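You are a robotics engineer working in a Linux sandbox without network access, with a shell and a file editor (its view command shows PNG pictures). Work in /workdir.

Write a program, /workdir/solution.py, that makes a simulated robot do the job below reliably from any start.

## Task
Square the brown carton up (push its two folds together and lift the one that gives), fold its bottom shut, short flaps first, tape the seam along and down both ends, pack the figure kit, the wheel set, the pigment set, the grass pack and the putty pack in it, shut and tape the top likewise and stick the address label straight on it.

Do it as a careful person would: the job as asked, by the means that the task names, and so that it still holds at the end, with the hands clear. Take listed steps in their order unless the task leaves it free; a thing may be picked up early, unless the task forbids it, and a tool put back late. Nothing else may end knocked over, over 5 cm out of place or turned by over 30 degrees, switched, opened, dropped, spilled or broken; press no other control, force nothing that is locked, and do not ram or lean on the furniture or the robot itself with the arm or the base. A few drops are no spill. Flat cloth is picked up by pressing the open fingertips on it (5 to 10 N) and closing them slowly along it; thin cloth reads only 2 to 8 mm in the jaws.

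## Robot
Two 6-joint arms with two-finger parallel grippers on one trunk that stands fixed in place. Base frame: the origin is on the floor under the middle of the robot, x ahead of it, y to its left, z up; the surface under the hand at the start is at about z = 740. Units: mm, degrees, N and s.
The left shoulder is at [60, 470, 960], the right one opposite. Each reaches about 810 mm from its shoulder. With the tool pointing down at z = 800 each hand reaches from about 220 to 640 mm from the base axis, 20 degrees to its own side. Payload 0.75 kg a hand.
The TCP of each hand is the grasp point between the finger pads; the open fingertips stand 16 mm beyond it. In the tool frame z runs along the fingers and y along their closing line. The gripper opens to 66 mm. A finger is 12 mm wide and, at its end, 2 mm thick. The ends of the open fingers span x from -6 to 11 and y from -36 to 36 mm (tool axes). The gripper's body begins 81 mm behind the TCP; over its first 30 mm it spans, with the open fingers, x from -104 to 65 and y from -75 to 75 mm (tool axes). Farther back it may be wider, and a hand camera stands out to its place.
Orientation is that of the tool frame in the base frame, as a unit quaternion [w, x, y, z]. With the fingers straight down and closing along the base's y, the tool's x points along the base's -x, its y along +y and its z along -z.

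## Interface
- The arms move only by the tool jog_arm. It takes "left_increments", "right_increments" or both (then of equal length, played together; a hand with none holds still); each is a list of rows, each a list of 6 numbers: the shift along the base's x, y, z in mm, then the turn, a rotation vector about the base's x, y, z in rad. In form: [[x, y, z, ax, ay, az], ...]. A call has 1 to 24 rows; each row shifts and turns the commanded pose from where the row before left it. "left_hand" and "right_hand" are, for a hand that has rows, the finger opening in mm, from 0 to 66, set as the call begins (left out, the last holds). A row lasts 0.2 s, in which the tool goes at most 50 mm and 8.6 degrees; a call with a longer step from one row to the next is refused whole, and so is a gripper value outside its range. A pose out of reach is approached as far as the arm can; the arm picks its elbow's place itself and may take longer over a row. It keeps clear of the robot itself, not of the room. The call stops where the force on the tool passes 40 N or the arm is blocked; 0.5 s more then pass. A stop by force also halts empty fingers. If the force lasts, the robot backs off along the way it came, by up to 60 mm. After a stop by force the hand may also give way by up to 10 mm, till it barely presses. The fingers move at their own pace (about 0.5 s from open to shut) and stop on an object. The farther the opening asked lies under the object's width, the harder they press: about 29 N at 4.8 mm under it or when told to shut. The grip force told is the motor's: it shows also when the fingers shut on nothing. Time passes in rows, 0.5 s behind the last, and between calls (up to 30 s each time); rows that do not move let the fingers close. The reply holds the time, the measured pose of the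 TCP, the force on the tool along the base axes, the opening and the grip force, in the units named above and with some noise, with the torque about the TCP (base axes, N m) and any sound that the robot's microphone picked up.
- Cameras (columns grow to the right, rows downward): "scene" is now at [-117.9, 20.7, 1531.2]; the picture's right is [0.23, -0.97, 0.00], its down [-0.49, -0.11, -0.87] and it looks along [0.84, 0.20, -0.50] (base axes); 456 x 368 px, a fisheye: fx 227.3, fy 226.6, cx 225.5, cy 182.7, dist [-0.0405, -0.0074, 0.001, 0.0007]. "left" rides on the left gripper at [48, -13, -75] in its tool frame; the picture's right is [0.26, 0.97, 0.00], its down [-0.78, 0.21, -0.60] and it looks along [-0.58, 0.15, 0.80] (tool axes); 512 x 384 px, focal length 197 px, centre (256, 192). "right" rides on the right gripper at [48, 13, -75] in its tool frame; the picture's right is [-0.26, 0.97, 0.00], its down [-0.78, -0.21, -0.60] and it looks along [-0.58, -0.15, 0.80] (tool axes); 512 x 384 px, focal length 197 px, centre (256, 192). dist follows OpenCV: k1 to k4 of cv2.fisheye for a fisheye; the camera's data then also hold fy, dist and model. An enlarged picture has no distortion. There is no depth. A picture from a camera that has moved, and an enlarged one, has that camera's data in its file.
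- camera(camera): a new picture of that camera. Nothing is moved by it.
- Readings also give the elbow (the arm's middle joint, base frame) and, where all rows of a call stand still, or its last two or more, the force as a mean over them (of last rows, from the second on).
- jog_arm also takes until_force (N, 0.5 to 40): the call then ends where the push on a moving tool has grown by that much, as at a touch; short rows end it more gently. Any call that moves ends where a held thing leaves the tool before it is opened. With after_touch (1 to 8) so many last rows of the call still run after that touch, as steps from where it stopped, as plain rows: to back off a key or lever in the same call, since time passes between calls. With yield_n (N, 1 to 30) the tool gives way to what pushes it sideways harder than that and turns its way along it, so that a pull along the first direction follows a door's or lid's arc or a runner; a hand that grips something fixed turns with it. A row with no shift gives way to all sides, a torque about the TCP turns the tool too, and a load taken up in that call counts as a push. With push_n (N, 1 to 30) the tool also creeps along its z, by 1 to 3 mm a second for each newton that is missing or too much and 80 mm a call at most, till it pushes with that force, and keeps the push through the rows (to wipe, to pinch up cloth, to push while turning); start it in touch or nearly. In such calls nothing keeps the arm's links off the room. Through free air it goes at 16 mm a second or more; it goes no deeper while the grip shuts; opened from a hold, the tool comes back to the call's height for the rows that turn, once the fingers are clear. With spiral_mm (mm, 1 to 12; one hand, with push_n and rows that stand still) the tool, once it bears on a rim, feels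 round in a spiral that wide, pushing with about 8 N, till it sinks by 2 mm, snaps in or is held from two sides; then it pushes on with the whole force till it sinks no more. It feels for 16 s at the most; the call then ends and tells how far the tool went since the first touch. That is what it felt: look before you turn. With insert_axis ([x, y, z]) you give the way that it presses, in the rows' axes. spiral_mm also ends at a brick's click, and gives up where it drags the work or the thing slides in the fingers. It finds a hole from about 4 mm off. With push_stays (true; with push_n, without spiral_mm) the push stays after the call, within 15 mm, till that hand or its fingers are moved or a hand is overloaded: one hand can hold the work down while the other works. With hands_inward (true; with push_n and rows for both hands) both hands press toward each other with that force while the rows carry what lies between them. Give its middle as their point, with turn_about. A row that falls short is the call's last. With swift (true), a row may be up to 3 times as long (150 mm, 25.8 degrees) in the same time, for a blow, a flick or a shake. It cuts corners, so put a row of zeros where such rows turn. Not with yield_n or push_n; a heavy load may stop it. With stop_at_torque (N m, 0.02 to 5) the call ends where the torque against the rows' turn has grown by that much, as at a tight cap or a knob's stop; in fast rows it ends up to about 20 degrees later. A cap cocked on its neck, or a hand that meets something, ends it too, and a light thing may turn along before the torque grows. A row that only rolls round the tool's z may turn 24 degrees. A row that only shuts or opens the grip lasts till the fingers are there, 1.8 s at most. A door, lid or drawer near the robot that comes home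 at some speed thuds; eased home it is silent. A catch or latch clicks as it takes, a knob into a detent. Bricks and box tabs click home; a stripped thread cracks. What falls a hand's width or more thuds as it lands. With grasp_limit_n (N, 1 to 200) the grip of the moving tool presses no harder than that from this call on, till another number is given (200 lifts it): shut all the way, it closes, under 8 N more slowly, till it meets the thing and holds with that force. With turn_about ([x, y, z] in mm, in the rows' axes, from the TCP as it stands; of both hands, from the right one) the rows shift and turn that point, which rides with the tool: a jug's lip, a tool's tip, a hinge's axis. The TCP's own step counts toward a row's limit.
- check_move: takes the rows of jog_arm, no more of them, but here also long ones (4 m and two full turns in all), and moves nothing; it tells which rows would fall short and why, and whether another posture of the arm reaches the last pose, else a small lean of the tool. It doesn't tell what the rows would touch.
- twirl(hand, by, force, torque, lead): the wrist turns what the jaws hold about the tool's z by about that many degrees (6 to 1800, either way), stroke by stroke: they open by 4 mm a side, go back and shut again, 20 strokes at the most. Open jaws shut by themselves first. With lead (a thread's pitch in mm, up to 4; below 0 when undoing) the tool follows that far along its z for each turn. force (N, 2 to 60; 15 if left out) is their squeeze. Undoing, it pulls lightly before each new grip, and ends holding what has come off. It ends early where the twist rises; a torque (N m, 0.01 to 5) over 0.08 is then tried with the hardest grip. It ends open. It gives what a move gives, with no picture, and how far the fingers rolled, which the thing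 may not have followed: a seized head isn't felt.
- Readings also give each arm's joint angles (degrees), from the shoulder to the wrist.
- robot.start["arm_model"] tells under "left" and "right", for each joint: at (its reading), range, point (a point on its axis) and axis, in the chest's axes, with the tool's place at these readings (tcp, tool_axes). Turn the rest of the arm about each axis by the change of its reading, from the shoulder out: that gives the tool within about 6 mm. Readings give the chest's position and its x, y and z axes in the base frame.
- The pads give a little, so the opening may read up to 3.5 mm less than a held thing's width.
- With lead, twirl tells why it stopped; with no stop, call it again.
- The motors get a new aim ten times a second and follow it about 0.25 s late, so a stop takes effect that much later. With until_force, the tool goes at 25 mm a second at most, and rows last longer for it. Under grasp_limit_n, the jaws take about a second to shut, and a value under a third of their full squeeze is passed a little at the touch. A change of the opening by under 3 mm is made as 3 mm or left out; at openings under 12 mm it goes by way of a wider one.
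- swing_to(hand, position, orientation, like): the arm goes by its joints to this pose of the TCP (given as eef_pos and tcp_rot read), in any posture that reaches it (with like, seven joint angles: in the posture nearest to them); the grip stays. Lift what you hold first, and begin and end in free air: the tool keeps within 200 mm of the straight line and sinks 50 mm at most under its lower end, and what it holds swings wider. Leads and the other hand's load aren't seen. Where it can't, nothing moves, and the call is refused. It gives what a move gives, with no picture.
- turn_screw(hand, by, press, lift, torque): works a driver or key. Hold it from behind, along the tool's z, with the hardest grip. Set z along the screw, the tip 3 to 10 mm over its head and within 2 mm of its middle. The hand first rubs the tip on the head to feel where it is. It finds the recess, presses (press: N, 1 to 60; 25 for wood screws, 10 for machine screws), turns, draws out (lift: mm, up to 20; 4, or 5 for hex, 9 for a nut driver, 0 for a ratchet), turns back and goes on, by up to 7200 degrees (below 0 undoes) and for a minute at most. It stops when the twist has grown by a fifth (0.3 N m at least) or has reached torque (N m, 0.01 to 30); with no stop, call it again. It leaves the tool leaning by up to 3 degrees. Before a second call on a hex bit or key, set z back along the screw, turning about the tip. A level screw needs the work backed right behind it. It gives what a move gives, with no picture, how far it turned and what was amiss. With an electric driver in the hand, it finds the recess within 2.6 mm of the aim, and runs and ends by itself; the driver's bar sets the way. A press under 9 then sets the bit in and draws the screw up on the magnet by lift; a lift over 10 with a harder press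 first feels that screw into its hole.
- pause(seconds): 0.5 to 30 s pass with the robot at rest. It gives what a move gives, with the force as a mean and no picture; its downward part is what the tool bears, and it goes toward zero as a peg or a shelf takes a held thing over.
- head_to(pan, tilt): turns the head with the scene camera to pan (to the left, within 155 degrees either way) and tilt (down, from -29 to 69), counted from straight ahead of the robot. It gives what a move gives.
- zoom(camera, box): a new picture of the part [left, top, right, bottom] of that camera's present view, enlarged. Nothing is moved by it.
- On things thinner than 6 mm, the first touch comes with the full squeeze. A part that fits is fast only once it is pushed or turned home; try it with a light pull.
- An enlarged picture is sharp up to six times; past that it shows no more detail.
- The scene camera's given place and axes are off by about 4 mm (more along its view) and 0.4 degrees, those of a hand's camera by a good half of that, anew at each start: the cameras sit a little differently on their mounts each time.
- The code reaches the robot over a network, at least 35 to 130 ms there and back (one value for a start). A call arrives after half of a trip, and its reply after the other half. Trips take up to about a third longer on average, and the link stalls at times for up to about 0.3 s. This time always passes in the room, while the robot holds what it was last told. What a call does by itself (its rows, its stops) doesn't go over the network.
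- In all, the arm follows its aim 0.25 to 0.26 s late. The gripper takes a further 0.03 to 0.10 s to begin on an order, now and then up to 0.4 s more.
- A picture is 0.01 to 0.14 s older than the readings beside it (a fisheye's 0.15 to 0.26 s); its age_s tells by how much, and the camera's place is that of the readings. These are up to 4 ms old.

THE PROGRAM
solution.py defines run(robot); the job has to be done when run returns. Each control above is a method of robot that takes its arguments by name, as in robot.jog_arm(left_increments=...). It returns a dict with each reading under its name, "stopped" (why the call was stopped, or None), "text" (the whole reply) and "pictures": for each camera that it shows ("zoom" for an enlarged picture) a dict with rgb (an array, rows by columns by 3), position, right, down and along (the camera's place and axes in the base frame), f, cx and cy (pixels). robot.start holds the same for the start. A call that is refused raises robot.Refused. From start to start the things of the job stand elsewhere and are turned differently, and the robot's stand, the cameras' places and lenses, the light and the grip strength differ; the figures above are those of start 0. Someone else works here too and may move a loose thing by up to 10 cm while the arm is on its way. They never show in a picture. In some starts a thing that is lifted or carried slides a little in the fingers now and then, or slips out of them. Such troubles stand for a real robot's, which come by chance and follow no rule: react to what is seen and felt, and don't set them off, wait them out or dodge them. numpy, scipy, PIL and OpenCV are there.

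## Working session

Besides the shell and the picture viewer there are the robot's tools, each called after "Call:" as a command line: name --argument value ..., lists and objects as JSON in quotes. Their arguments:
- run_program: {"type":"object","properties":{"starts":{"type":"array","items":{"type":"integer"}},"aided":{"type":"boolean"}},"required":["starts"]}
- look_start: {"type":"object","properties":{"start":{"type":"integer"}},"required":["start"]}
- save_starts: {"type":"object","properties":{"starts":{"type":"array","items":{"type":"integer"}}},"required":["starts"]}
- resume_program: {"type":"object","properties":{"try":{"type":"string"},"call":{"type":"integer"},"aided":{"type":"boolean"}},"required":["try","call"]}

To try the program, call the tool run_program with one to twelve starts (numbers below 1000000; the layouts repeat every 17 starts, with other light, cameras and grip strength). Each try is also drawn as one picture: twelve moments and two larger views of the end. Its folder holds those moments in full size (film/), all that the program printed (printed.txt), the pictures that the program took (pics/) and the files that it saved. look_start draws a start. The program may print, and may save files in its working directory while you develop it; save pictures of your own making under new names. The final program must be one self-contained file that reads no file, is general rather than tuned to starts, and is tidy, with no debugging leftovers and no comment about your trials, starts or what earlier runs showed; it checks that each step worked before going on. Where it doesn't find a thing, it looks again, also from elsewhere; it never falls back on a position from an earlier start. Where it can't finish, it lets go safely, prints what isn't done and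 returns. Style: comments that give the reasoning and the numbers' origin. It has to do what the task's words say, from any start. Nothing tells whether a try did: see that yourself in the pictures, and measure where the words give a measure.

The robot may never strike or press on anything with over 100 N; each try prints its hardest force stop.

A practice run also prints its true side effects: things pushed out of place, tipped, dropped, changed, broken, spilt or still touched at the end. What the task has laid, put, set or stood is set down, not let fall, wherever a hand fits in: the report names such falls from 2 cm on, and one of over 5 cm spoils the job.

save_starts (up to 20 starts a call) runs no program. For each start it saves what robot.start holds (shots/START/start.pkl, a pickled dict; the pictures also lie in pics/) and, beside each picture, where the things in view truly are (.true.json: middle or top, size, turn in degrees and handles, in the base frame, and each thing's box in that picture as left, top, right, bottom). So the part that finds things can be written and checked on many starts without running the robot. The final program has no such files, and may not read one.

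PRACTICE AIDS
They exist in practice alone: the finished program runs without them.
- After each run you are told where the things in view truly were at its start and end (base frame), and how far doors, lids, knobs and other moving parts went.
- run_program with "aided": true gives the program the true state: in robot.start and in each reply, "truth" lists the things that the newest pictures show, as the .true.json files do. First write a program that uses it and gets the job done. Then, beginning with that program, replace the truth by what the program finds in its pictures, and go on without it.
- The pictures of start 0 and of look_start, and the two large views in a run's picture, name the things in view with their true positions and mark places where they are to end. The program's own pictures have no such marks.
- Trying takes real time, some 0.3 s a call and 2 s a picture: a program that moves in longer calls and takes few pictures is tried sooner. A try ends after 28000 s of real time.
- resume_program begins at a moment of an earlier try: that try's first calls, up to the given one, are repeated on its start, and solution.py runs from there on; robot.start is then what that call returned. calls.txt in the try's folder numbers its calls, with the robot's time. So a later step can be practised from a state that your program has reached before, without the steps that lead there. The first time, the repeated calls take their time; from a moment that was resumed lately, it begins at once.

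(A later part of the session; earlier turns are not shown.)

```bash
cd /workdir && ls && wc -l src/* && cat e1.py && cat stubs.py && cat dev.py
```

```text
G
L
M
S
cal.py
cal2.py
calx.py
col.py
dev.py
e0.py
e1.py
e2.py
e3.py
env.py
lib0.py
lib1.py
mk.py
mos.py
pics
runs
shots
solution.py
src
src_old1
start0
stubs.py
t.py
v
vw.py
  141 src/10_geom.py
  231 src/20_arm.py
  125 src/30_eye.py
  123 src/50_packs.py
  309 src/60_carton.py
   43 src/65_packing.py
  142 src/70_tape.py
   85 src/80_label.py
   30 src/90_run.py
 1229 total
def run(robot):
    DEV.verbose=False
    use_stubs(); drive(robot,[calibrate,rest]+plan())
# ======== truth stubs ========
def _t(name): return DEV.T[name]
def _top(t,near=0):
    return flat_pose(t['centre'][0],t['centre'][1],t['foot_top_z'][1],near+wrap(t['yaw']-near,180))
def t_find_packs(eye,names):
    eye.view(vec(450,250,TABLE),1000)
    return {n:_top(_t(n)) for n in names}
def t_find_pack(eye,name,guess):
    eye.view(guess.p,300); return _top(_t(name),yaw_of(guess))
def t_find_label(eye):
    eye.view(vec(585,-40,815),400); t=_t('address label'); return flat_pose(*t['centre'],wrap(t['yaw']+90,180))
def use_stubs(*skip):
    g=globals()
    for k in list(g):
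        if k.startswith('t_') and k[2:] not in skip: g[k[2:]]=g[k]
def drive(robot,steps):
    """runs the steps, with a checkpoint behind each"""
    b=begin(robot)
    if STATE is None or 'eye' not in STATE: eye=Eye(b)
    else: eye=_unplain(STATE['eye']); eye.body=b
    DEV.eye=eye; DEV.scene=eye.lens
    for s in steps:
        name=getattr(s,'__name__','x')
        try: s(b,eye)
        except Trouble as e:
            import traceback
            P('TROUBLE',name,e,[f'{f.name}:{f.lineno}' for f in traceback.extract_tb(e.__traceback__)][1:]); ck(b,'fail'); return
        ck(b,name)
def calibrate(b,eye):
    eye.calibrate(); P('cal',eye.fit,b.arm['left'].offset,b.arm['right'].offset,Pose().step_to(eye.mount))
def t_find_sleeve(eye,guess=None):
    eye.view(vec(360,-110,760),640); t=_t('brown carton')
    w=[DEV.T[k] for k in('brown carton left wall','brown carton right wall','brown carton back wall') if k in DEV.T]
    w=max(w,key=lambda t:t.get('n',0)); a=180-w['now'] if 'back' in w['name'] else w['now']
    if guess is None: P('sleeve',t['centre'],t['yaw'],t['tilt'],a)
    return flat_pose(*t['centre'][:2],TABLE,wrap(t['yaw']+90,180)),a
def t_find_box(eye,rim,guess=None):
    g=guess or flat_pose(*WORK,rim)
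    eye.view(g.p,480)
    t=_t('brown carton'); yaw=yaw_of(g)+wrap(t['yaw']+90-yaw_of(g),180); c=vec(*t['centre'])
    w=[DEV.T[k] for k in DEV.T if k.startswith('brown carton ') and k.split()[2] in('left','right','back','inside') and DEV.T[k].get('n')==t.get('n')]
    d=rz(t['yaw']+90)@vec(76.7,0,0); ref=np.array((w[0].get('centre') or w[0]['top']) if w else g.p)
    p=min((c+d,c-d),key=lambda p:np.linalg.norm((p-ref)[:2]))
    k='bottom' if rim>880 else 'top'; f=lambda n:DEV.T.get(f'brown carton {n} {k} flap',{}).get('now',0)
    def pair(a,b):
        u=[DEV.T.get(f'brown carton {n} {k} flap',{'n':-1,'now':0}) for n in(a,b)]; m=max(x.get('n',0) for x in u)
        return [x['now'] for x in u if x.get('n',0)==m]
    r=flat_pose(*p[:2],rim,yaw),pair('left','right'),pair('front','back')
    if guess is None: P('box',p[:2],round(yaw,1),t['tilt'],r[1],r[2])
    return r
def t_find_packed(eye,box):
    eye.view(box.p+vec(10,0,-50),300)
    return [n for n in PACKS if (np.abs(box.inv()@_t(n)['centre'])[:2]<(75,110)).all()]
def t_tape_on_top(eye,box):
    eye.view(box.p,300); DEV.T['taped']=not DEV.T.get('taped',True); return DEV.T['taped']
def t_tape_on_wall(eye,box):
    eye.body.wait(.5); hlook(eye.body,'right'); return True
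def t_find_held_label(body,eye,held):
    eye.view(body.arm['right'].pose@held@vec(45,0,0),280); return held
def t_find_gun(eye,guess=None):
    eye.view(vec(400,-480,770),480); t=_t('red tape gun'); guess or P('gun lies',t['centre'],t['yaw'],t['tilt'])
    return flat_pose(*t['centre'],t['yaw'])
def t_find_held_gun(body,eye):
    a=body.arm['right']; eye.view(a.pose@vec(-55,0,130),330)
    return a.pose.inv()@true_gun(body)
def plan(first=0,last=99):
    def mk(i,s):
        f=lambda b,eye: see_through(b,eye,*s,rounds=ROUNDS.get(s[0],4)); f.__name__=f's{i:02d}_{s[0].__name__}'; return f
    return [mk(i,s) for i,s in enumerate(PLAN) if first<=i<=last]
def rest(b,eye): b.rest()
# ======== development harness ========
import pickle, json
np.set_printoptions(precision=1,suppress=True,linewidth=200)
A=vec
def _project(pic,P):
    d=np.asarray(P,float)-pic['position']
    x,y,z=d@pic['right'],d@pic['down'],d@pic['along']
    if pic.get('model')=='fisheye':
        r=np.hypot(x,y); t=np.arctan2(r,z); k=pic['dist']
        td=t*(1+k[0]*t**2+k[1]*t**4+k[2]*t**6+k[3]*t**8)
        return np.stack([pic['cx']+pic['f']*td*x/r,pic['cy']+pic['fy']*td*y/r],-1)
    return np.stack([pic['cx']+pic['f']*x/z,pic['cy']+pic['f']*y/z],-1)
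class DEV: n=0; time=0; T={}; scene=None; log=[]; verbose=True; last=None; robot=None; eye=None
def P(*a):
    with open('log.txt','a') as f: print(DEV.n,*a,file=f)
_call=Body.call
def call(s,tool,**kw):
    r=_call(s,tool,**kw); DEV.n+=1; DEV.last=r
    for t in r.get('truth') or []: DEV.T[t['name']]=dict(t,n=DEV.n)
    DEV.time=r.get('time',DEV.time)
    if 'scene' in (r.get('pictures') or {}): DEV.scene={k:v for k,v in r['pictures']['scene'].items() if k!='rgb'}
    if tool=='jog_arm':
        with open('tr.pkl','ab') as f: pickle.dump(dict(n=DEV.n,stopped=r['stopped'],**{h:dict(sent=(a.sent.p,a.sent.R),q=a.q,pose=(a.pose.p,a.pose.R),F=a.force,drag=a.drag,trim=a.trim,goal=(a.goal.p,a.goal.R,a.goal.force),w=a.width,T=r[h+'_ft_torque'],moved=h+'_increments' in kw) for h,a in s.arm.items()}),f)
    if tool not in('camera','zoom'):
        extra=[l for l in r['text'].split('\n') if not l.startswith(('left_','right_','time','chest','head','stops so far')) and not (l.startswith(('left joints allow','right joints allow')))]
        if extra: P('   >>',' | '.join(extra)[:220])
    elif r.get('truth') is not None:
        pic=r['pictures'].get('zoom') or r['pictures'].get(kw['camera'])
        pickle.dump(dict(pic=dict(pic,rgb=None),truth=r['truth'],arms={h:(a.pose.p,a.pose.R,a.q,a.width) for h,a in s.arm.items()},kw=kw,mount=DEV.eye and (DEV.eye.mount.p,DEV.eye.mount.R),tag=[f.name for f in __import__('traceback').extract_stack()][-6:-1]),open(f'p{DEV.n:04d}.pkl','wb'))
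        cv2.imwrite(f'p{DEV.n:04d}.png',pic['rgb'][...,::-1])
    return r
Body.call=call
def show(s,h):
    a=s.arm[h]; e=a.held_back()
    P(h[0],a.pose.p.round().astype(int),'e',e[:3],e[3:].round().astype(int),'F',a.force.round().astype(int),'o',a.width,'q',a.q.round().astype(int))
_move=Body.move
def move(s,left=None,right=None,**kw):
    ok=_move(s,left,right,**kw)
    if DEV.verbose:
        for h,w in zip(HANDS,(left,right)):
            if w is not None: show(s,h)
    return ok
Body.move=move
_grip=Body.grip
def grip(s,hand,opening,**kw):
    w=_grip(s,hand,opening,**kw); P(hand[0],'grip',opening,'->',w); return w
Body.grip=grip
def dhead(b,pan,tilt):
    b.call('head_to',pan=pan,tilt=tilt); b.call('camera',camera='scene')
def tell(r,tag=''):
    o=[]
    for t in r.get('truth') or []:
        n=t['name']; I=lambda v:[int(x) for x in v]
        if n=='brown carton': o.append(f"C{I(t['centre'])} yaw{t['yaw']:.0f} tilt{t['tilt']}")
        elif n=='brown carton inside': o.append(f"In{I(t['top'])}")
        elif 'now' in t: o.append(''.join(w[0] if w!='bottom' else 'B' for w in n.split()[2:] if w!='flap')+f"={t['now']:.0f}")
        elif 'gun' in n: o.append(f"gun{I(t['centre'])} {t['yaw']:.0f} {t['tilt']}")
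        elif n not in('figure kit','wheel set','pigment set','grass pack','putty pack','address label','label feeder','carton leaflet'): o.append(str(t))
    P('T',tag,' '.join(sorted(o)))
def look(b,Pt,size=150,tag=''):
    u,v=_project(DEV.scene,Pt); u=int(np.clip(u-size/2,0,456-size)); v=int(np.clip(v-size/2,0,368-size))
    return b.call('zoom',camera='scene',box=[u,v,u+size,v+size])
def hlook(b,h,box=None,tag=''):
    r=b.call('camera',camera=h) if box is None else b.call('zoom',camera=h,box=box); tell(r,tag); return r
def _plain(o):
    if isinstance(o,dict): return {k:_plain(v) for k,v in o.items() if k not in('robot','body')}
    if isinstance(o,(list,tuple)): return type(o)(_plain(v) for v in o)
    if hasattr(o,'__dict__') and type(o).__name__ in globals(): return {'__cls':type(o).__name__,**_plain(o.__dict__)}
    return o
def _unplain(o):
    if isinstance(o,dict):
        d={k:_unplain(v) for k,v in o.items() if k!='__cls'}
        if '__cls' in o:
            x=object.__new__(globals()[o['__cls']]); x.__dict__.update(d)
            if o['__cls']=='Pose' and 'force' not in d: x.force=np.zeros(3)
            return x
        return d
    if isinstance(o,(list,tuple)): return type(o)(_unplain(v) for v in o)
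    return o
def ck(b,name):
    pickle.dump(dict(b=_plain(b),n=DEV.n,T=DEV.T,scene=DEV.scene,**({'eye':_plain(DEV.eye)} if DEV.eye else {})),open(f'ck_{name}.pkl','wb')); P('CK',name,'t=%.0f'%DEV.time)
OFF0=dict(left=A(-1.3,-.05,-.02,2.23,0,-.79),right=A(1.03,.16,-.04,-1.29,-2.51,-1.61))
def begin(robot,cls=None):
    if STATE is None:
        for t in robot.start.get('truth') or []: DEV.T[t['name']]=t
        return (cls or Body)(robot)
    b=_unplain(STATE['b']); b.robot=robot; DEV.n=STATE['n']; DEV.T=STATE['T']; DEV.scene=STATE['scene']
    if cls: b.__class__=cls
    for h,a in b.arm.items():
        if not hasattr(a,'load'): a.unload()
        if not hasattr(a,'offset'): a.offset=np.zeros(6); a.recalibrate(OFF0[h])
    return b
def true_gun(b,h='right',fresh=True):
    if type(b.robot).__name__=='Fake':
        Rg=axes(vec(-.93,0,-.37),x=vec(-.37,0,.93)); return b.arm[h].pose@Pose(vec(-90,-39,233)-Rg@vec(142,-52,0),Rg)
    if fresh and DEV.T['red tape gun'].get('n')!=DEV.n: look(b,b.arm[h].pose@vec(-55,0,130),100)
    t=DEV.T['red tape gun']; c=A(*t['centre']); d=unit(c-A(*t['handles'][0]))
    z=unit(np.cross(d,b.arm[h].pose.R[:,1])); R=np.column_stack([d,np.cross(z,d),z])@rz(-10.6)
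    G=Pose(c,R); rel=b.arm[h].pose.inv()@G
    P('ingun',rel@A(142,-52,0),rel@A(-93.4,-17.5,0),'swing %.0f lean %.0f'%(np.degrees(np.arctan2(rel.R[0,0],rel.R[2,0])),np.degrees(np.arcsin(rel.R[1,0]))))
    return G
def quick(b,tag=''):
    r=b.call('zoom',camera='scene',box=[130,60,330,260]); T={t['name']:t for t in r['truth']}; c=T.get('brown carton',{})
    P('Q',tag,c.get('centre'),c.get('yaw'),c.get('tilt'),' '.join(''.join(w[0] if w!='bottom' else 'B' for w in n.split()[2:] if w!='flap')+f"={t['now']:.1f}" for n,t in sorted(T.items()) if 'now' in t))
def tip(point,R): return Pose(np.asarray(point,float)-16*R[:,2],R)
def at(pt,R,local,F=(0,0,0)): return Pose(A(*pt)-R@A(*local),R,F)
RR=axes(-Z,y=Y)
class Fake:
    """offline robot that follows its commands exactly: tests reach only"""
    def __init__(s,b=None):
        s.start=pickle.load(open('/workdir/shots/0/start.pkl','rb')); s.start['truth']=[]; s.worst={}; s.t=0
        s.pose={h:(b.arm[h].sent if b else Arm(h,s.start).pose) for h in HANDS}; s.q={h:(b.arm[h].q if b else Arm(h,s.start).q) for h in HANDS}
    def reply(s):
        r=dict(stopped=None,text='',truth=[],pictures={k:dict(s.start['pictures']['scene']) for k in('scene','zoom','left','right')})
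        for h in HANDS:
            x,y,z,w=Rotation.from_matrix(s.pose[h].R).as_quat(); q=s.q[h]
            r.update({h+'_tcp_rot':[w,x,y,z],h+'_eef_pos':s.pose[h].p,h+'_joint angles':np.insert(q,2,0),h+'_wrist_force':[0,0,0],h+'_ft_torque':[0,0,0],h+'_opening':20})
        return r
    def jog_arm(s,**kw):
        for h in HANDS:
            for row in kw.get(h+'_increments') or []:
                s.pose[h]=s.pose[h].nudged(np.r_[row[:3],np.degrees(row[3:])]); q=inverse(h,s.pose[h],s.q[h])
                w=s.worst.setdefault(h,dict(slack=99,pitch=99,jump=0))
                w['slack']=min(w['slack'],round(slack(q))); w['pitch']=min(w['pitch'],round(abs(q[4]))); w['jump']=max(w['jump'],round(abs(q-s.q[h]).max())); s.q[h]=q
        s.t+=.5+.2*max(len(kw.get(h+'_increments') or []) for h in HANDS)
        return s.reply()
    def __getattr__(s,n): return lambda **kw: s.reply()
def allq(b,tag=''):
    r=b.call('zoom',camera='scene',box=[100,20,340,260]); T={t['name']:t for t in r['truth']}; c=T.get('brown carton',{})
    P('Q',tag,c.get('centre'),c.get('yaw'),c.get('tilt'),' '.join(''.join(w[0] if w!='bottom' else 'B' for w in n.split()[2:] if w!='flap')+f"={t['now']:.0f}" for n,t in sorted(T.items()) if 'now' in t and(abs(t['now'])>.9) and n[13:] not in('back wall','right wall')))
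def true_carton(b,fresh=True):
    """standing carton's frame (y along the seam) from the truth"""
    if fresh: b.call('zoom',camera='scene',box=[100,20,340,260])
    t=DEV.T['brown carton']; i=DEV.T['brown carton inside']
    C=Pose((i['top'][0],i['top'][1],0),rz(wrap(t['yaw']+90,180))); P('carton',C.p[:2],wrap(t['yaw']+90,180),i['n'],t['n']); return C
```

```bash
cd /workdir && cat src/10_geom.py src/20_arm.py
```

```text
import itertools

import cv2
import numpy as np
from scipy import ndimage
from scipy.optimize import least_squares
from scipy.spatial.transform import Rotation

X, Y, Z = np.eye(3)
HANDS = ("left", "right")
TABLE = 740.0


class Trouble(Exception):
    """A step can't be finished; the message tells which."""


# ---------------------------------------------------------------- geometry

def vec(*v):
    return np.array(v, float)


def unit(v):
    return np.asarray(v, float) / np.linalg.norm(v)


def sind(a):
    return np.sin(np.radians(a))


def cosd(a):
    return np.cos(np.radians(a))


def wrap(a, period=360.0):
    return (a + period / 2) % period - period / 2


def heading(v):
    return np.degrees(np.arctan2(v[1], v[0]))


def rx(a):
    c, s = cosd(a), sind(a)
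    return np.array([[1, 0, 0], [0, c, -s], [0, s, c]])


def ry(a):
    c, s = cosd(a), sind(a)
    return np.array([[c, 0, s], [0, 1, 0], [-s, 0, c]])


def rz(a):
    c, s = cosd(a), sind(a)
    return np.array([[c, -s, 0], [s, c, 0], [0, 0, 1]])


def turn(rotvec):
    """The rotation matrix of a rotation vector in degrees."""
    return cv2.Rodrigues(np.radians(np.asarray(rotvec, float)))[0]


def turn_of(R):
    return np.degrees(Rotation.from_matrix(R).as_rotvec())


def axes(z, x=None, y=None):
    """The frame with this z whose x (or y) lies nearest to the one given."""
    z = unit(z)
    x = np.cross(y, z) if x is None else np.asarray(x, float)
    x = unit(x - z * (x @ z))
    return np.column_stack([x, np.cross(z, x), z])


class Pose:
    """A rigid frame: origin p and axes R. `a @ b` chains frames or maps points.

    As a way point of a tool it also tells with what force (N) the fingertips push there.
    """

    def __init__(self, p=(0, 0, 0), R=np.eye(3), force=(0, 0, 0)):
        self.p, self.R, self.force = np.array(p, float), np.array(R, float), np.array(force, float)

    def __matmul__(self, other):
        if isinstance(other, Pose):
            return Pose(self.p + self.R @ other.p, self.R @ other.R)
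        return np.asarray(other, float) @ self.R.T + self.p

    def __add__(self, shift):
        return Pose(self.p + shift, self.R, self.force)

    def __sub__(self, shift):
        return self + -shift

    def pushing(self, force):
        return Pose(self.p, self.R, force)

    def inv(self):
        return Pose(-self.R.T @ self.p, self.R.T)

    def toward(self, other, t):
        return self.nudged(t * self.step_to(other)).pushing(self.force + t * (other.force - self.force))

    def nudged(self, step):
        """Shifted by step[:3] (mm) and turned by step[3:] (degrees), both in the outer axes."""
        return Pose(self.p + step[:3], turn(step[3:]) @ self.R)

    def step_to(self, other):
        return np.r_[other.p - self.p, turn_of(other.R @ self.R.T)]


def flat_pose(x, y, z, yaw=0.0):
    return Pose((x, y, z), rz(yaw))


def yaw_of(pose):
    return heading(pose.R[:, 0])


def agree(a, b, mm, degrees):
    step = a.step_to(b)
    return np.linalg.norm(step[:3]) <= mm and np.linalg.norm(step[3:]) <= degrees


def confirm(found, expected, name):
    """Others work here too, so a thing is looked at again when the hands have come up to it."""
    if not agree(found, expected, 8, 6):
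        raise Trouble(f"the {name} has been moved")


def lattice(*ranges, n=3):
    """Points that fill a box, n to a side."""
    return np.stack(np.meshgrid(*[np.linspace(a, b, n) for a, b in ranges], indexing="ij"), -1).reshape(-1, len(ranges))


def gap(points, frame, low, high):
    """How near the points come to the box between the corners `low` and `high` of this frame; below zero inside."""
    points = frame.inv() @ points
    beyond = np.maximum(low - points, points - high)
    return (np.linalg.norm(np.maximum(beyond, 0), axis=1) + np.minimum(beyond.max(1), 0)).min()
# ---------------------------------------------------------------- the arms

# Link lengths, the upper arm's bend and the joint ranges follow from robot.start["arm_model"].
UPPER_ARM, FOREARM, WRIST, BEND = 305.9, 300.0, 200.0, 11.3
Q_MIN, Q_MAX = vec(-175, -104, 2, -175, -105, -175), vec(175, 70, 178, 175, 126, 175)
MIRROR = {"left": -1, "right": 1}
TOOL_AT_ZERO = np.column_stack([-Z, Y, X])
# By so many degrees a soft joint trails its command (friction) and sags per 300 mm of lever.
FRICTION = vec(0.20, 0.52, 0.45, 0.23, 0.25, 0.18)
SAG = vec(0, 0.58, 0.45, 1.05, 0.3, 0)
STIFFNESS = vec(1200, 6700, 5700, 1600, 3500, 300)      # N mm a degree
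DOWN = axes(-Z, y=Y)
TIP = vec(3.2, 0, 15.3)                                 # midway between the fingers' ends, in the tool's frame
HAND_MIDDLE = vec(0, 0, -66)
REST = {hand: Pose((290, -340 * m, 1040), DOWN) for hand, m in MIRROR.items()}      # the work is then in full view
# The hand's plate and its two cameras in the tool's frame, as the pictures show them.
HAND_BODY = np.vstack([lattice((-18, 18), (-72, 72), (-95, -68), n=5), lattice((40, 60), (-23, 23), (-87, -67)),
                       lattice((-105, -55), (-22, 22), (-130, -85))])


def finger(width, side, length):
    """The corners of a finger's last `length` mm in the tool's frame; the slopes are those in the pictures."""
    return np.array([(x, side * (width / 2 + y), 15.3 - d) for d in (0, length)
                     for x in (-1.8 - 0.344 * d, 8.2 + 0.194 * d) for y in (0.087 * d, 1.5 + 0.404 * d)])


def place(point, R, part=TIP, force=(0, 0, 0)):
    """The tool's pose that brings `part`, a point in its own frame, to this point."""
    return Pose(np.asarray(point, float) - R @ part, R, force)


def shoulder(hand):
    return vec(60, -470 * MIRROR[hand], 960)


def links(hand, q):
    """Elbow, wrist, the tool's pose and the six joints' axes at the joint angles q."""
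    m = MIRROR[hand]
    base = rz(m * q[0])
    elbow = shoulder(hand) + UPPER_ARM * base @ vec(sind(q[1] + BEND), 0, cosd(q[1] + BEND))
    fore = base @ ry(q[1] + q[2] - 90) @ rx(m * q[3])
    wrist = elbow + FOREARM * fore[:, 0]
    R = fore @ ry(q[4]) @ rx(m * q[5]) @ TOOL_AT_ZERO
    spin = np.array([m * Z, base[:, 1], base[:, 1], m * fore[:, 0], fore[:, 1], m * R[:, 2]])
    return elbow, wrist, Pose(wrist + WRIST * R[:, 2], R), spin


def forward(hand, q):
    return links(hand, q)[2]


def torques(hand, q, force, part):
    """The joints' torques (N mm) that make `part`, a point in the tool's frame, push with this force."""
    elbow, wrist, tool, spin = links(hand, q)
    pivots = np.array([shoulder(hand)] * 2 + [elbow] + [wrist] * 3)
    return np.cross(spin, tool @ part - pivots) @ force


def inverse(hand, pose, near=None):
    """Joint angles for a tool pose: of the wrist's two postures the one nearer to `near`."""
    m = MIRROR[hand]
    d = pose.p - WRIST * pose.R[:, 2] - shoulder(hand)
    reach = np.linalg.norm(d)
    if not 100 < reach < UPPER_ARM + FOREARM - 2:
        return None
    rise = np.degrees(np.arcsin(d[2] / reach))
    lift, drop = (np.degrees(np.arccos((a * a + reach * reach - b * b) / (2 * a * reach)))
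                  for a, b in ((UPPER_ARM, FOREARM), (FOREARM, UPPER_ARM)))
    lean, pitch = 90 - rise - lift - BEND, drop - rise
    M = (rz(heading(d)) @ ry(pitch)).T @ pose.R @ TOOL_AT_ZERO.T
    bend = np.degrees(np.arccos(np.clip(M[0, 0], -1, 1)))
    roll, spin = heading([-M[2, 0], M[1, 0]]), heading([M[0, 2], M[0, 1]])
    both = [vec(m * heading(d), lean, pitch + 90 - lean, m * wrap(roll + k), s * bend, m * wrap(spin + k))
            for k, s in ((0, 1), (180, -1))]
    return both[0] if near is None else min(both, key=lambda q: np.abs(q - near).sum())


def slack(q):
    """Degrees to the nearest joint limit; below zero the pose is out of reach."""
    return -90.0 if q is None else min((q - Q_MIN).min(), (Q_MAX - q).min())


def at_ease(hand, pose):
    """Whether the arm gets there with its elbow bent and its wrist off the straight, where it would whirl."""
    q = inverse(hand, pose)
    return slack(q) > 5 and q[2] > 36 and q[4] > 15


def eased(hand, pose):
    """The pose, slanted about its fingertips as far as is needed to keep the elbow bent."""
    tip = pose @ TIP
    axis = unit(np.cross(pose.R[:, 2], tip - shoulder(hand)))
    slanted = (place(tip, turn(a * axis) @ pose.R, force=pose.force) for a in range(0, 60, 2))
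    return next((p for p in slanted if np.linalg.norm(p @ (-WRIST * Z) - shoulder(hand)) < 592), pose)


class Arm:
    """Turns wanted tool poses into commands that lead the soft joints by their lag."""

    def __init__(self, hand, reading):
        self.hand = hand
        self.offset = np.zeros(6)   # true joint angles less the ones read
        self.trim = np.zeros(6)     # what is left of the lag, learnt in free air
        self.unload()
        self.read(reading)
        self.restart()

    def unload(self):
        self.contact = TIP          # the point that pushes, in the tool's frame
        self.load = 0 * Z, TIP      # the force that holds up what is carried, and where its middle is

    def restart(self):
        """At the start and after a stop the robot's command is the one that holds the tool where it is."""
        self.drag = np.zeros(6)     # the way each joint last moved, -1 to 1
        self.q_goal = self.q
        self.sent = self.command(self.pose)
        self.drag[:] = 0

    def read(self, reading):
        self.q = np.array(reading[self.hand + "_joint angles"], float)[[0, 1, 3, 4, 5, 6]] + self.offset
        self.pose = forward(self.hand, self.q)
        self.force = np.array(reading[self.hand + "_wrist_force"], float)
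        self.width = reading[self.hand + "_opening"]

    def recalibrate(self, change):
        self.offset, self.q, self.q_goal = self.offset + change, self.q + change, self.q_goal + change
        self.pose, self.goal = forward(self.hand, self.q), forward(self.hand, self.q_goal)

    def command(self, goal):
        q = inverse(self.hand, goal, self.q_goal)
        if slack(q) < 1.5:
            raise Trouble(f"the {self.hand} hand can't reach {np.round(goal.p)} {q}")
        self.drag = np.clip(self.drag + (q - self.q_goal) / 0.15, -1, 1)
        self.goal, self.q_goal = goal, q
        led = q - self.offset + FRICTION * self.drag + SAG * torques(self.hand, q, Z, HAND_MIDDLE) / 300
        led += (torques(self.hand, q, goal.force, self.contact) + torques(self.hand, q, *self.load)) / STIFFNESS
        return forward(self.hand, led).nudged(self.trim)

    def held_back(self):
        """The step by which the tool is off its goal: in free air about nothing."""
        return self.goal.step_to(self.pose)

    def arc_to(self, goal, steps=10):
        """Way points that turn the joints evenly, which keeps the wrist off its limits, and that never dip."""
        q = inverse(self.hand, goal)
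        if slack(q) < 1.5:
            raise Trouble(f"the {self.hand} hand can't reach {np.round(goal.p)} {q}")
        way = []
        for t in np.linspace(0, 1, steps + 1)[1:]:
            pose = forward(self.hand, self.q_goal + t * (q - self.q_goal))
            way.append(pose + max(0, self.goal.toward(goal, t).p[2] - pose.p[2]) * Z)
        return way


class Body:
    """The robot's two arms, moved singly or together along way points."""

    def __init__(self, robot):
        self.robot, self.still = robot, True
        self.arm = {hand: Arm(hand, robot.start) for hand in HANDS}

    def call(self, tool, **args):
        reply = getattr(self.robot, tool)(**args)
        self.still = tool not in ("jog_arm", "head_to")
        if "left_eef_pos" in reply:
            for arm in self.arm.values():
                arm.read(reply)
        return reply

    def move(self, left=None, right=None, speed=30, spin=6, free=False, grip=None, **options):
        """Follows the way points at `speed` mm and `spin` degrees a row.

        With `free` nothing is touched at the end, so what lag is left there corrects later moves.
        """
        ways = {h: w if isinstance(w, list) else [w] for h, w in zip(HANDS, (left, right)) if w is not None}
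        poses = {h: [] for h in ways}
        for i in range(max(map(len, ways.values()))):
            legs = {h: (poses[h][-1] if i else self.arm[h].goal, w[min(i, len(w) - 1)]) for h, w in ways.items()}
            steps = [a.step_to(b) for a, b in legs.values()]
            n = max(max(np.linalg.norm(s[:3]) / speed, np.linalg.norm(s[3:]) / spin, 0.5) for s in steps)
            n = int(np.ceil(max(n, *(np.linalg.norm(b.force - a.force) / 3 for a, b in legs.values())) - 1e-6))
            for h, (a, b) in legs.items():
                poses[h] += [a.toward(b, k / n) for k in range(1, n + 1)]
        for first in range(0, len(poses[h]), 24):
            args = {h + "_hand": o for h, o in (grip or {}).items()}
            for h in ways:
                arm, rows = self.arm[h], []
                for goal in poses[h][first:first + 24]:
                    step = arm.sent.step_to(arm.command(goal))
                    step[:3] *= min(1, 49.5 / (np.linalg.norm(step[:3]) + 1e-9))
                    step[3:] *= min(1, 8.5 / (np.linalg.norm(step[3:]) + 1e-9))
                    arm.sent = arm.sent.nudged(step)
                    rows.append([*step[:3], *np.radians(step[3:])])
                args[h + "_increments"] = rows
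            reply = self.call("jog_arm", **args, **options)
            if reply["stopped"] or "out of reach" in reply["text"]:
                for h in ways:
                    self.arm[h].restart()
                raise Trouble(f"an arm was stopped ({reply['stopped'] or 'out of reach'})")
        if free:
            for h in ways:
                self.arm[h].trim -= 0.5 * self.arm[h].held_back()

    def follow(self, stages, **options):
        """Moves through stages, each of which gives every moving hand its way point."""
        self.move(**{hand: [stage[hand] for stage in stages] for hand in stages[0]}, **options)

    def lag(self):
        """How many millimetres the hand that is held back most is off its goal."""
        return max(np.linalg.norm(arm.held_back()[:3]) for arm in self.arm.values())

    def wait(self, seconds):
        self.call("pause", seconds=seconds)

    def swing(self, left=None, right=None, **options):
        """A long move through free air."""
        ways = [goal and self.arm[h].arc_to(eased(h, goal)) for h, goal in zip(HANDS, (left, right))]
        self.move(*ways, speed=40, spin=7, free=True, **options)

    def rest(self, hands=HANDS):
        self.swing(**{hand: REST[hand] for hand in hands})

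    def leave(self, hands=HANDS, rise=120):
        """Straight up from the work, then to rest."""
        self.follow([{hand: eased(hand, self.arm[hand].goal.pushing(0 * Z) + t * rise * Z) for hand in hands}
                     for t in (0.25, 0.5, 0.75, 1)])
        self.rest(hands)

    def grip(self, hand, opening, rows=3, **options):
        self.call("jog_arm", **{hand + "_increments": [[0] * 6] * rows, hand + "_hand": opening}, **options)
        return self.arm[hand].width
```

```bash
cd /workdir && cat src/30_eye.py src/50_packs.py src/90_run.py
```

```text
# ---------------------------------------------------------------- the scene camera

HEAD = {"pan": 0, "tilt": 58}       # the fisheye then covers all the work, so the head never moves again
# Joint angles that put the open fingertips before the bare table in varied postures, 80 mm or more above it.
SHOW_FINGERS = [(43, 11, 98, 12, 70, 68), (28, 12, 114, 9, 52, 81), (-1, -30, 144, 24, 63, 57),
                (26, -29, 136, 0, 69, 85), (23, -18, 152, 14, 40, 89), (17, 30, 101, 49, 65, 72),
                (35, 6, 125, 79, 44, 54), (-12, -5, 146, 47, 53, -15)]
# How far each arm's joint readings (degrees) and the camera's mount (mm, degrees) are commonly off.
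USUAL_ERROR = vec(*[1, 0.25, 0.25, 1.5, 2, 2] * 2, 3, 3, 5, 0.4, 0.4, 0.4)


def camera_frame(picture):
    return Pose(picture["position"], np.column_stack([picture[k] for k in ("right", "down", "along")]))


class View:
    """An enlarged picture with its pinhole camera."""

    def __init__(self, picture, mount):
        self.rgb, self.f, self.centre = picture["rgb"], picture["f"], vec(picture["cx"], picture["cy"])
        self.told = camera_frame(picture)
        self.camera = self.told @ mount

    def pixels(self, points):
        d = self.camera.inv() @ points
        return self.centre + self.f * d[..., :2] / d[..., 2:]

    def at_height(self, pixels, z):
        d = (np.asarray(pixels, float) - self.centre) / self.f
        d = np.concatenate([d, np.ones_like(d[..., :1])], -1) @ self.camera.R.T
        return self.camera.p + d * (z - self.camera.p[2]) / d[..., 2:]

    def scale(self, point):
        """Pixels a millimetre at this point."""
        return self.f / (self.camera.inv() @ point)[2]


def find_fingertip(view, tool, width, side, reach):
    """Matches a dark finger's outline within `reach` mm of its expected place; gives the tip's pixel and a score."""
    corners = view.pixels(tool @ finger(width, side, 24))
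    end, scale = corners[:4].mean(0), view.scale(tool.p)
    grey = np.log(cv2.GaussianBlur(view.rgb.max(2).astype(np.float32), (0, 0), 0.7) + 8)
    dark = np.percentile(grey, 3)
    grey = np.clip(grey, dark + 0.45, dark + 1.1)       # all backgrounds look alike, and all parts of the hand
    r, (u, v) = int(30 * scale), np.round(end).astype(int)
    outline = (view.pixels(tool @ finger(width, side, 40)) - (u, v) + r + 0.5) * 8 - 0.5
    shape = cv2.fillConvexPoly(np.zeros((16 * r + 8,) * 2, np.uint8),
                               cv2.convexHull(np.round(outline).astype(np.int32)), 255)
    shape = cv2.resize(shape, (2 * r + 1,) * 2, interpolation=cv2.INTER_AREA) / np.float32(255)
    near = np.hypot(*np.mgrid[-r:r + 1, -r:r + 1]) < 0.8 * np.linalg.norm(corners[4:].mean(0) - end)
    kernel = (cv2.GaussianBlur(shape, (0, 0), 1.5 * scale) - shape) * near
    kernel /= np.where(kernel > 0, kernel[kernel > 0].sum(), -kernel[kernel < 0].sum())
    score = cv2.filter2D(grey, -1, kernel)
    rows, columns = np.indices(score.shape)
    window = np.hypot(columns - u, rows - v)[1:-1, 1:-1] < reach * scale
    j, i = np.add(np.unravel_index(np.argmax(score[1:-1, 1:-1] * window), window.shape), 1)
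    return end + (i - u + peak(*score[j, i - 1:i + 2]), j - v + peak(*score[j - 1:j + 2, i])), score[j, i]


def peak(before, at, after):
    """Where between three samples their parabola has its top."""
    return np.clip(0.5 * (before - after) / (before - 2 * at + after - 1e-9), -1, 1)


class Eye:
    def __init__(self, body):
        self.body, self.mount = body, Pose()
        body.call("head_to", **HEAD)
        self.lens = dict(body.call("camera", camera="scene")["pictures"]["scene"], rgb=None)

    def picture(self, point, span):
        """An enlarged picture, about `span` mm wide at the point in its middle."""
        if not self.body.still:     # a picture is up to 0.26 s old, and the arms come to rest as late
            self.body.wait(0.5)
        lens = self.lens
        d = camera_frame(lens).inv() @ point
        angle = np.arctan2(np.hypot(*d[:2]), d[2])
        angle *= 1 + sum(k * angle ** (2 * n) for n, k in enumerate(lens["dist"], 1))
        middle = vec(lens["cx"], lens["cy"]) + vec(lens["f"], lens["fy"]) * angle * unit(d[:2])
        size = int(span * lens["f"] / np.linalg.norm(d))
        u, v = map(int, np.clip(middle - size / 2, 0, vec(456, 368) - size))
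        return self.body.call("zoom", camera="scene", box=[u, v, u + size, v + size])["pictures"]["zoom"]

    def view(self, point, span):
        return View(self.picture(point, span), self.mount)

    def calibrate(self):
        """Finds what the joint readings and the camera's mount are off by, from the fingertips in the pictures.

        Both errors stay the same through a start; with them known, hands and camera agree within a millimetre.
        """
        shots = []
        for q in SHOW_FINGERS:
            self.body.swing(*[forward(hand, q) for hand in HANDS], grip=dict.fromkeys(HANDS, 66))
            for hand, arm in self.body.arm.items():
                picture = self.picture(arm.pose.p, 200)
                shots.append((hand, arm.q, arm.width, picture))

        def model(errors, hand, q, picture):
            offsets = errors[:12].reshape(2, 6)[HANDS.index(hand)]
            return View(picture, Pose().nudged(errors[12:])), forward(hand, q + offsets)

        def misses(errors):
            rest = [errors / USUAL_ERROR / 2]
            for (hand, q, width, picture), side, pixel in tips:
                view, tool = model(errors, hand, q, picture)
                rest.append((view.pixels(tool @ finger(width, side, 0))[:4].mean(0) - pixel) / view.scale(tool.p))
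            return np.concatenate(rest)

        errors = np.zeros(18)
        for reach in (28, 8, 4):
            tips = []
            for shot in shots:
                hand, q, width, picture = shot
                for side in (1, -1):
                    pixel, score = find_fingertip(*model(errors, hand, q, picture), width, side, reach)
                    if score > 0.4:     # a whole tip before the table scores 0.45 to 0.6
                        tips.append((shot, side, pixel))
            errors = least_squares(misses, errors, loss="soft_l1").x
        self.fit = len(tips), np.abs(misses(errors)[18:]).mean()
        if len(tips) < 18 or np.abs(misses(errors)[18:]).mean() > 1.0:
            raise Trouble("the fingertips can't be made out in the pictures")
        self.mount = Pose().nudged(errors[12:])
        for arm, offsets in zip(self.body.arm.values(), errors[:12].reshape(2, 6)):
            arm.recalibrate(offsets)
# ---------------------------------------------------------------- handling the packs

# A pack's frame lies in the middle of its top, x along its length.
PACKS = {"figure kit": (84, 52, 26), "wheel set": (66, 44, 30), "pigment set": (88, 34, 34),
         "grass pack": (58, 42, 24), "putty pack": (78, 30, 28)}
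# Where packs wait while the carton is made: left of all that work, and far enough apart for the fingers.
WAITING = [(545, 610), (425, 560), (545, 490), (425, 440), (545, 370), (425, 680)]
HAND_OVER = [(300, 150), (275, 125)]        # both hands reach these
PACK_GRIP = 12                      # N: holds a pack of 100 g many times over and doesn't crush it
PACKING_PITCH = 14                  # the hand's rear camera then passes above the carton's rim
HOVER = 80                          # from this height the hand doesn't hide the pack


def pack_opening(name):
    return min(66, PACKS[name][1] + 18)


def pack_grip(name, flip, pitch, roll):
    """The tool's pose in the pack's frame. The tips go 13 mm deep, or less where the lower one would meet the table."""
    depth = min(13, PACKS[name][2] - 3 - (pack_opening(name) / 2 + 1.5) * abs(sind(roll)))
    return place(-depth * Z, rz(flip) @ rx(roll) @ ry(-pitch) @ DOWN)


def obstacles(name, packs, label):
    """Boxes (frame, low corner, high corner) that a hand at this pack has to keep off."""
    boxes = [(pose, np.multiply(PACKS[other], (-0.5, -0.5, -1)), np.multiply(PACKS[other], (0.5, 0.5, 0)))
             for other, pose in packs.items() if other != name]
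    feeder = (label, (-57, -60, -75), (86, 60, 0))
    trunk = (Pose(), (-999, -999, 0), (176 + 16, 999, 833 + 16))       # the robot itself keeps 25 mm off its plate
    leaflet = (Pose(), (max(550, packs[name].p[0] + 60), -999, 0), (999, -60, 1100))
    return boxes + [feeder, trunk, leaflet]


def choose_grip(name, packs, label, hands=HANDS, pitches=(PACKING_PITCH, 0, 22, 30, 38, -14, -22, -30, -38)):
    """The hand and the grip (flip, pitch, roll) that reach this pack with the least slant and the most room.

    Pitch is about the closing line and keeps the pads flat on the pack, so it costs less than roll.
    """
    boxes, options = obstacles(name, packs, label), []
    outline = np.vstack([HAND_BODY] + [finger(pack_opening(name), s, d) for s in (1, -1) for d in (12, 25, 40, 60)])
    for grip in itertools.product((0, 180), pitches, (0, 8, -8, 14, -14, 19, -19, 24, -24)):
        local = pack_grip(name, *grip)
        tool = packs[name] @ local
        bite = -(local @ TIP)[2] - PACKS[name][1] / 2 * abs(np.tan(np.radians(grip[2])))     # of the upper finger
        for hand in hands:
            if bite > 4 and at_ease(hand, tool) and at_ease(hand, tool + HOVER * Z):
                room = min(gap(tool @ outline, *box) for box in boxes)
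                cost = abs(grip[2]) + 0.3 * abs(grip[1] - PACKING_PITCH) + 0.03 * abs(inverse(hand, tool)[5])
                options.append((cost + 5 * max(0, 12 - room) + 50 * (hand == "right"), hand, grip))
    return min(options)[1:] if options else (None, None)


def check_hold(body, hand, name):
    if not PACKS[name][1] - 8 < body.arm[hand].width < PACKS[name][1] + 6:
        raise Trouble(f"the {name} isn't in the fingers")


def pick_pack(body, eye, name, packs, hand, grip):
    """Takes the pack and lifts it over its neighbours."""
    arm, local = body.arm[hand], pack_grip(name, *grip)
    body.swing(**{hand: packs[name] @ local + HOVER * Z}, grip={hand: pack_opening(name)})
    pack = find_pack(eye, name, packs[name])
    confirm(pack, packs[name], name)
    tool = pack @ local
    body.move(**{hand: tool + 25 * Z}, speed=20, free=True)
    confirm(find_pack(eye, name, pack), pack, name)
    body.move(**{hand: tool}, speed=8)
    if arm.held_back()[2] > 5:
        raise Trouble(f"a finger has landed on the {name}")
    body.grip(hand, 0, rows=8, grasp_limit_n=PACK_GRIP)
    check_hold(body, hand, name)
    body.move(**{hand: tool + 52 * Z}, speed=15)
    check_hold(body, hand, name)


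def release(body, hand, opening, way_out):
    body.grip(hand, opening, grasp_limit_n=200)
    body.move(**{hand: body.arm[hand].goal.pushing(0 * Z) + way_out}, speed=20)


def set_aside(body, eye, name, packs, label):
    """Moves one pack to a free waiting place or, from the right hand's side, to where the left can take it."""
    hand, grip = choose_grip(name, packs, label)
    if hand is None:
        raise Trouble(f"the {name} lies out of reach")
    others = [pose.p[:2] for other, pose in packs.items() if other != name]
    spots = [s for s in (WAITING if hand == "left" else HAND_OVER) if all(np.hypot(*(s - p)) > 90 for p in others)]
    local = pack_grip(name, 0, grip[1], 0)      # once it is lifted, a pack lies square between the pads
    turns = sorted(range(-165, 181, 15), key=abs)
    ends = [flat_pose(*s, TABLE + PACKS[name][2], yaw) @ local for s in spots for yaw in turns]
    end = next((e for e in ends if at_ease(hand, e) and at_ease(hand, e + HOVER * Z)), None)
    if end is None:
        raise Trouble(f"there is no free place for the {name}")
    pick_pack(body, eye, name, packs, hand, grip)
    lifted = body.arm[hand].goal
    if lifted.p[0] > 450 and lifted.p[1] < 200:     # first back from the label feeder
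        back = unit((shoulder(hand) - lifted.p) * (1, 1, 0))
        way = lifted + 70 * back
        if hand == "right":                         # this one has to pass in front of it
            way = flat_pose(390, -220, TABLE + PACKS[name][2] + 52, 60) @ local
        body.swing(**{hand: way})
    body.swing(**{hand: end + 52 * Z})
    check_hold(body, hand, name)
    body.move(**{hand: end + 12 * Z}, speed=15, free=True)
    body.move(**{hand: end}, speed=5)
    DBGP(body, hand, name, end @ local.inv())
    release(body, hand, pack_opening(name), HOVER * Z)
    body.rest([hand])


def DBGP(body, hand, name, want):
    look(body, want.p, 76); t = DEV.T[name]
    P('  set', name, want.inv() @ t['centre'] + PACKS[name][2] / 2 * Z, round(wrap(t['yaw'] - yaw_of(want), 180)), t['tilt'], body.arm[hand].width, body.arm[hand].held_back()[:3])


def clear_packs(body, eye):
    """Squaring and turning the carton need the whole middle of the table, so the packs wait at the side."""
    label = find_label(eye)
    packs = find_packs(eye, PACKS)
    astray = [name for name, pose in packs.items() if pose.p[1] < 340]
    if not astray:
        return True
    set_aside(body, eye, max(astray, key=lambda name: packs[name].p[1]), packs, label)
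# ---------------------------------------------------------------- the job

def withdraw(body):
    """Lets go and takes both hands up and back to rest."""
    for hand, arm in body.arm.items():
        arm.unload()
        body.grip(hand, min(66, arm.width + 12), grasp_limit_n=200)
    body.leave()


def see_through(body, eye, step, *args, rounds=4):
    """Repeats a step, which begins by looking and says True once its work is done."""
    for _ in range(rounds):
        try:
            if step(body, eye, *args):
                return
        except Trouble as trouble:
            import traceback
            P('TROUBLE', step.__name__, trouble, [f'{f.name}:{f.lineno}' for f in traceback.extract_tb(trouble.__traceback__)][2:]); ck(body, f'trouble{DEV.n}')
            withdraw(body)
    raise Trouble(f"{step.__name__} isn't done")


def shutting(rim):
    return [(fold_short, rim), (fold_long, rim), (tape_right_half, rim), (turn_across, rim), (turn_along, rim), (tape_right_half, rim)]


PLAN = [(clear_packs,), (square_up,), (stand_up,), *shutting(RIM_ON_FLAPS), (turn_over,), (splay,), (pack_next,),
        *shutting(RIM_ON_BOTTOM), (make_room,), (stick_label,)]
ROUNDS = {clear_packs: 12, square_up: 9, pack_next: 11}
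```

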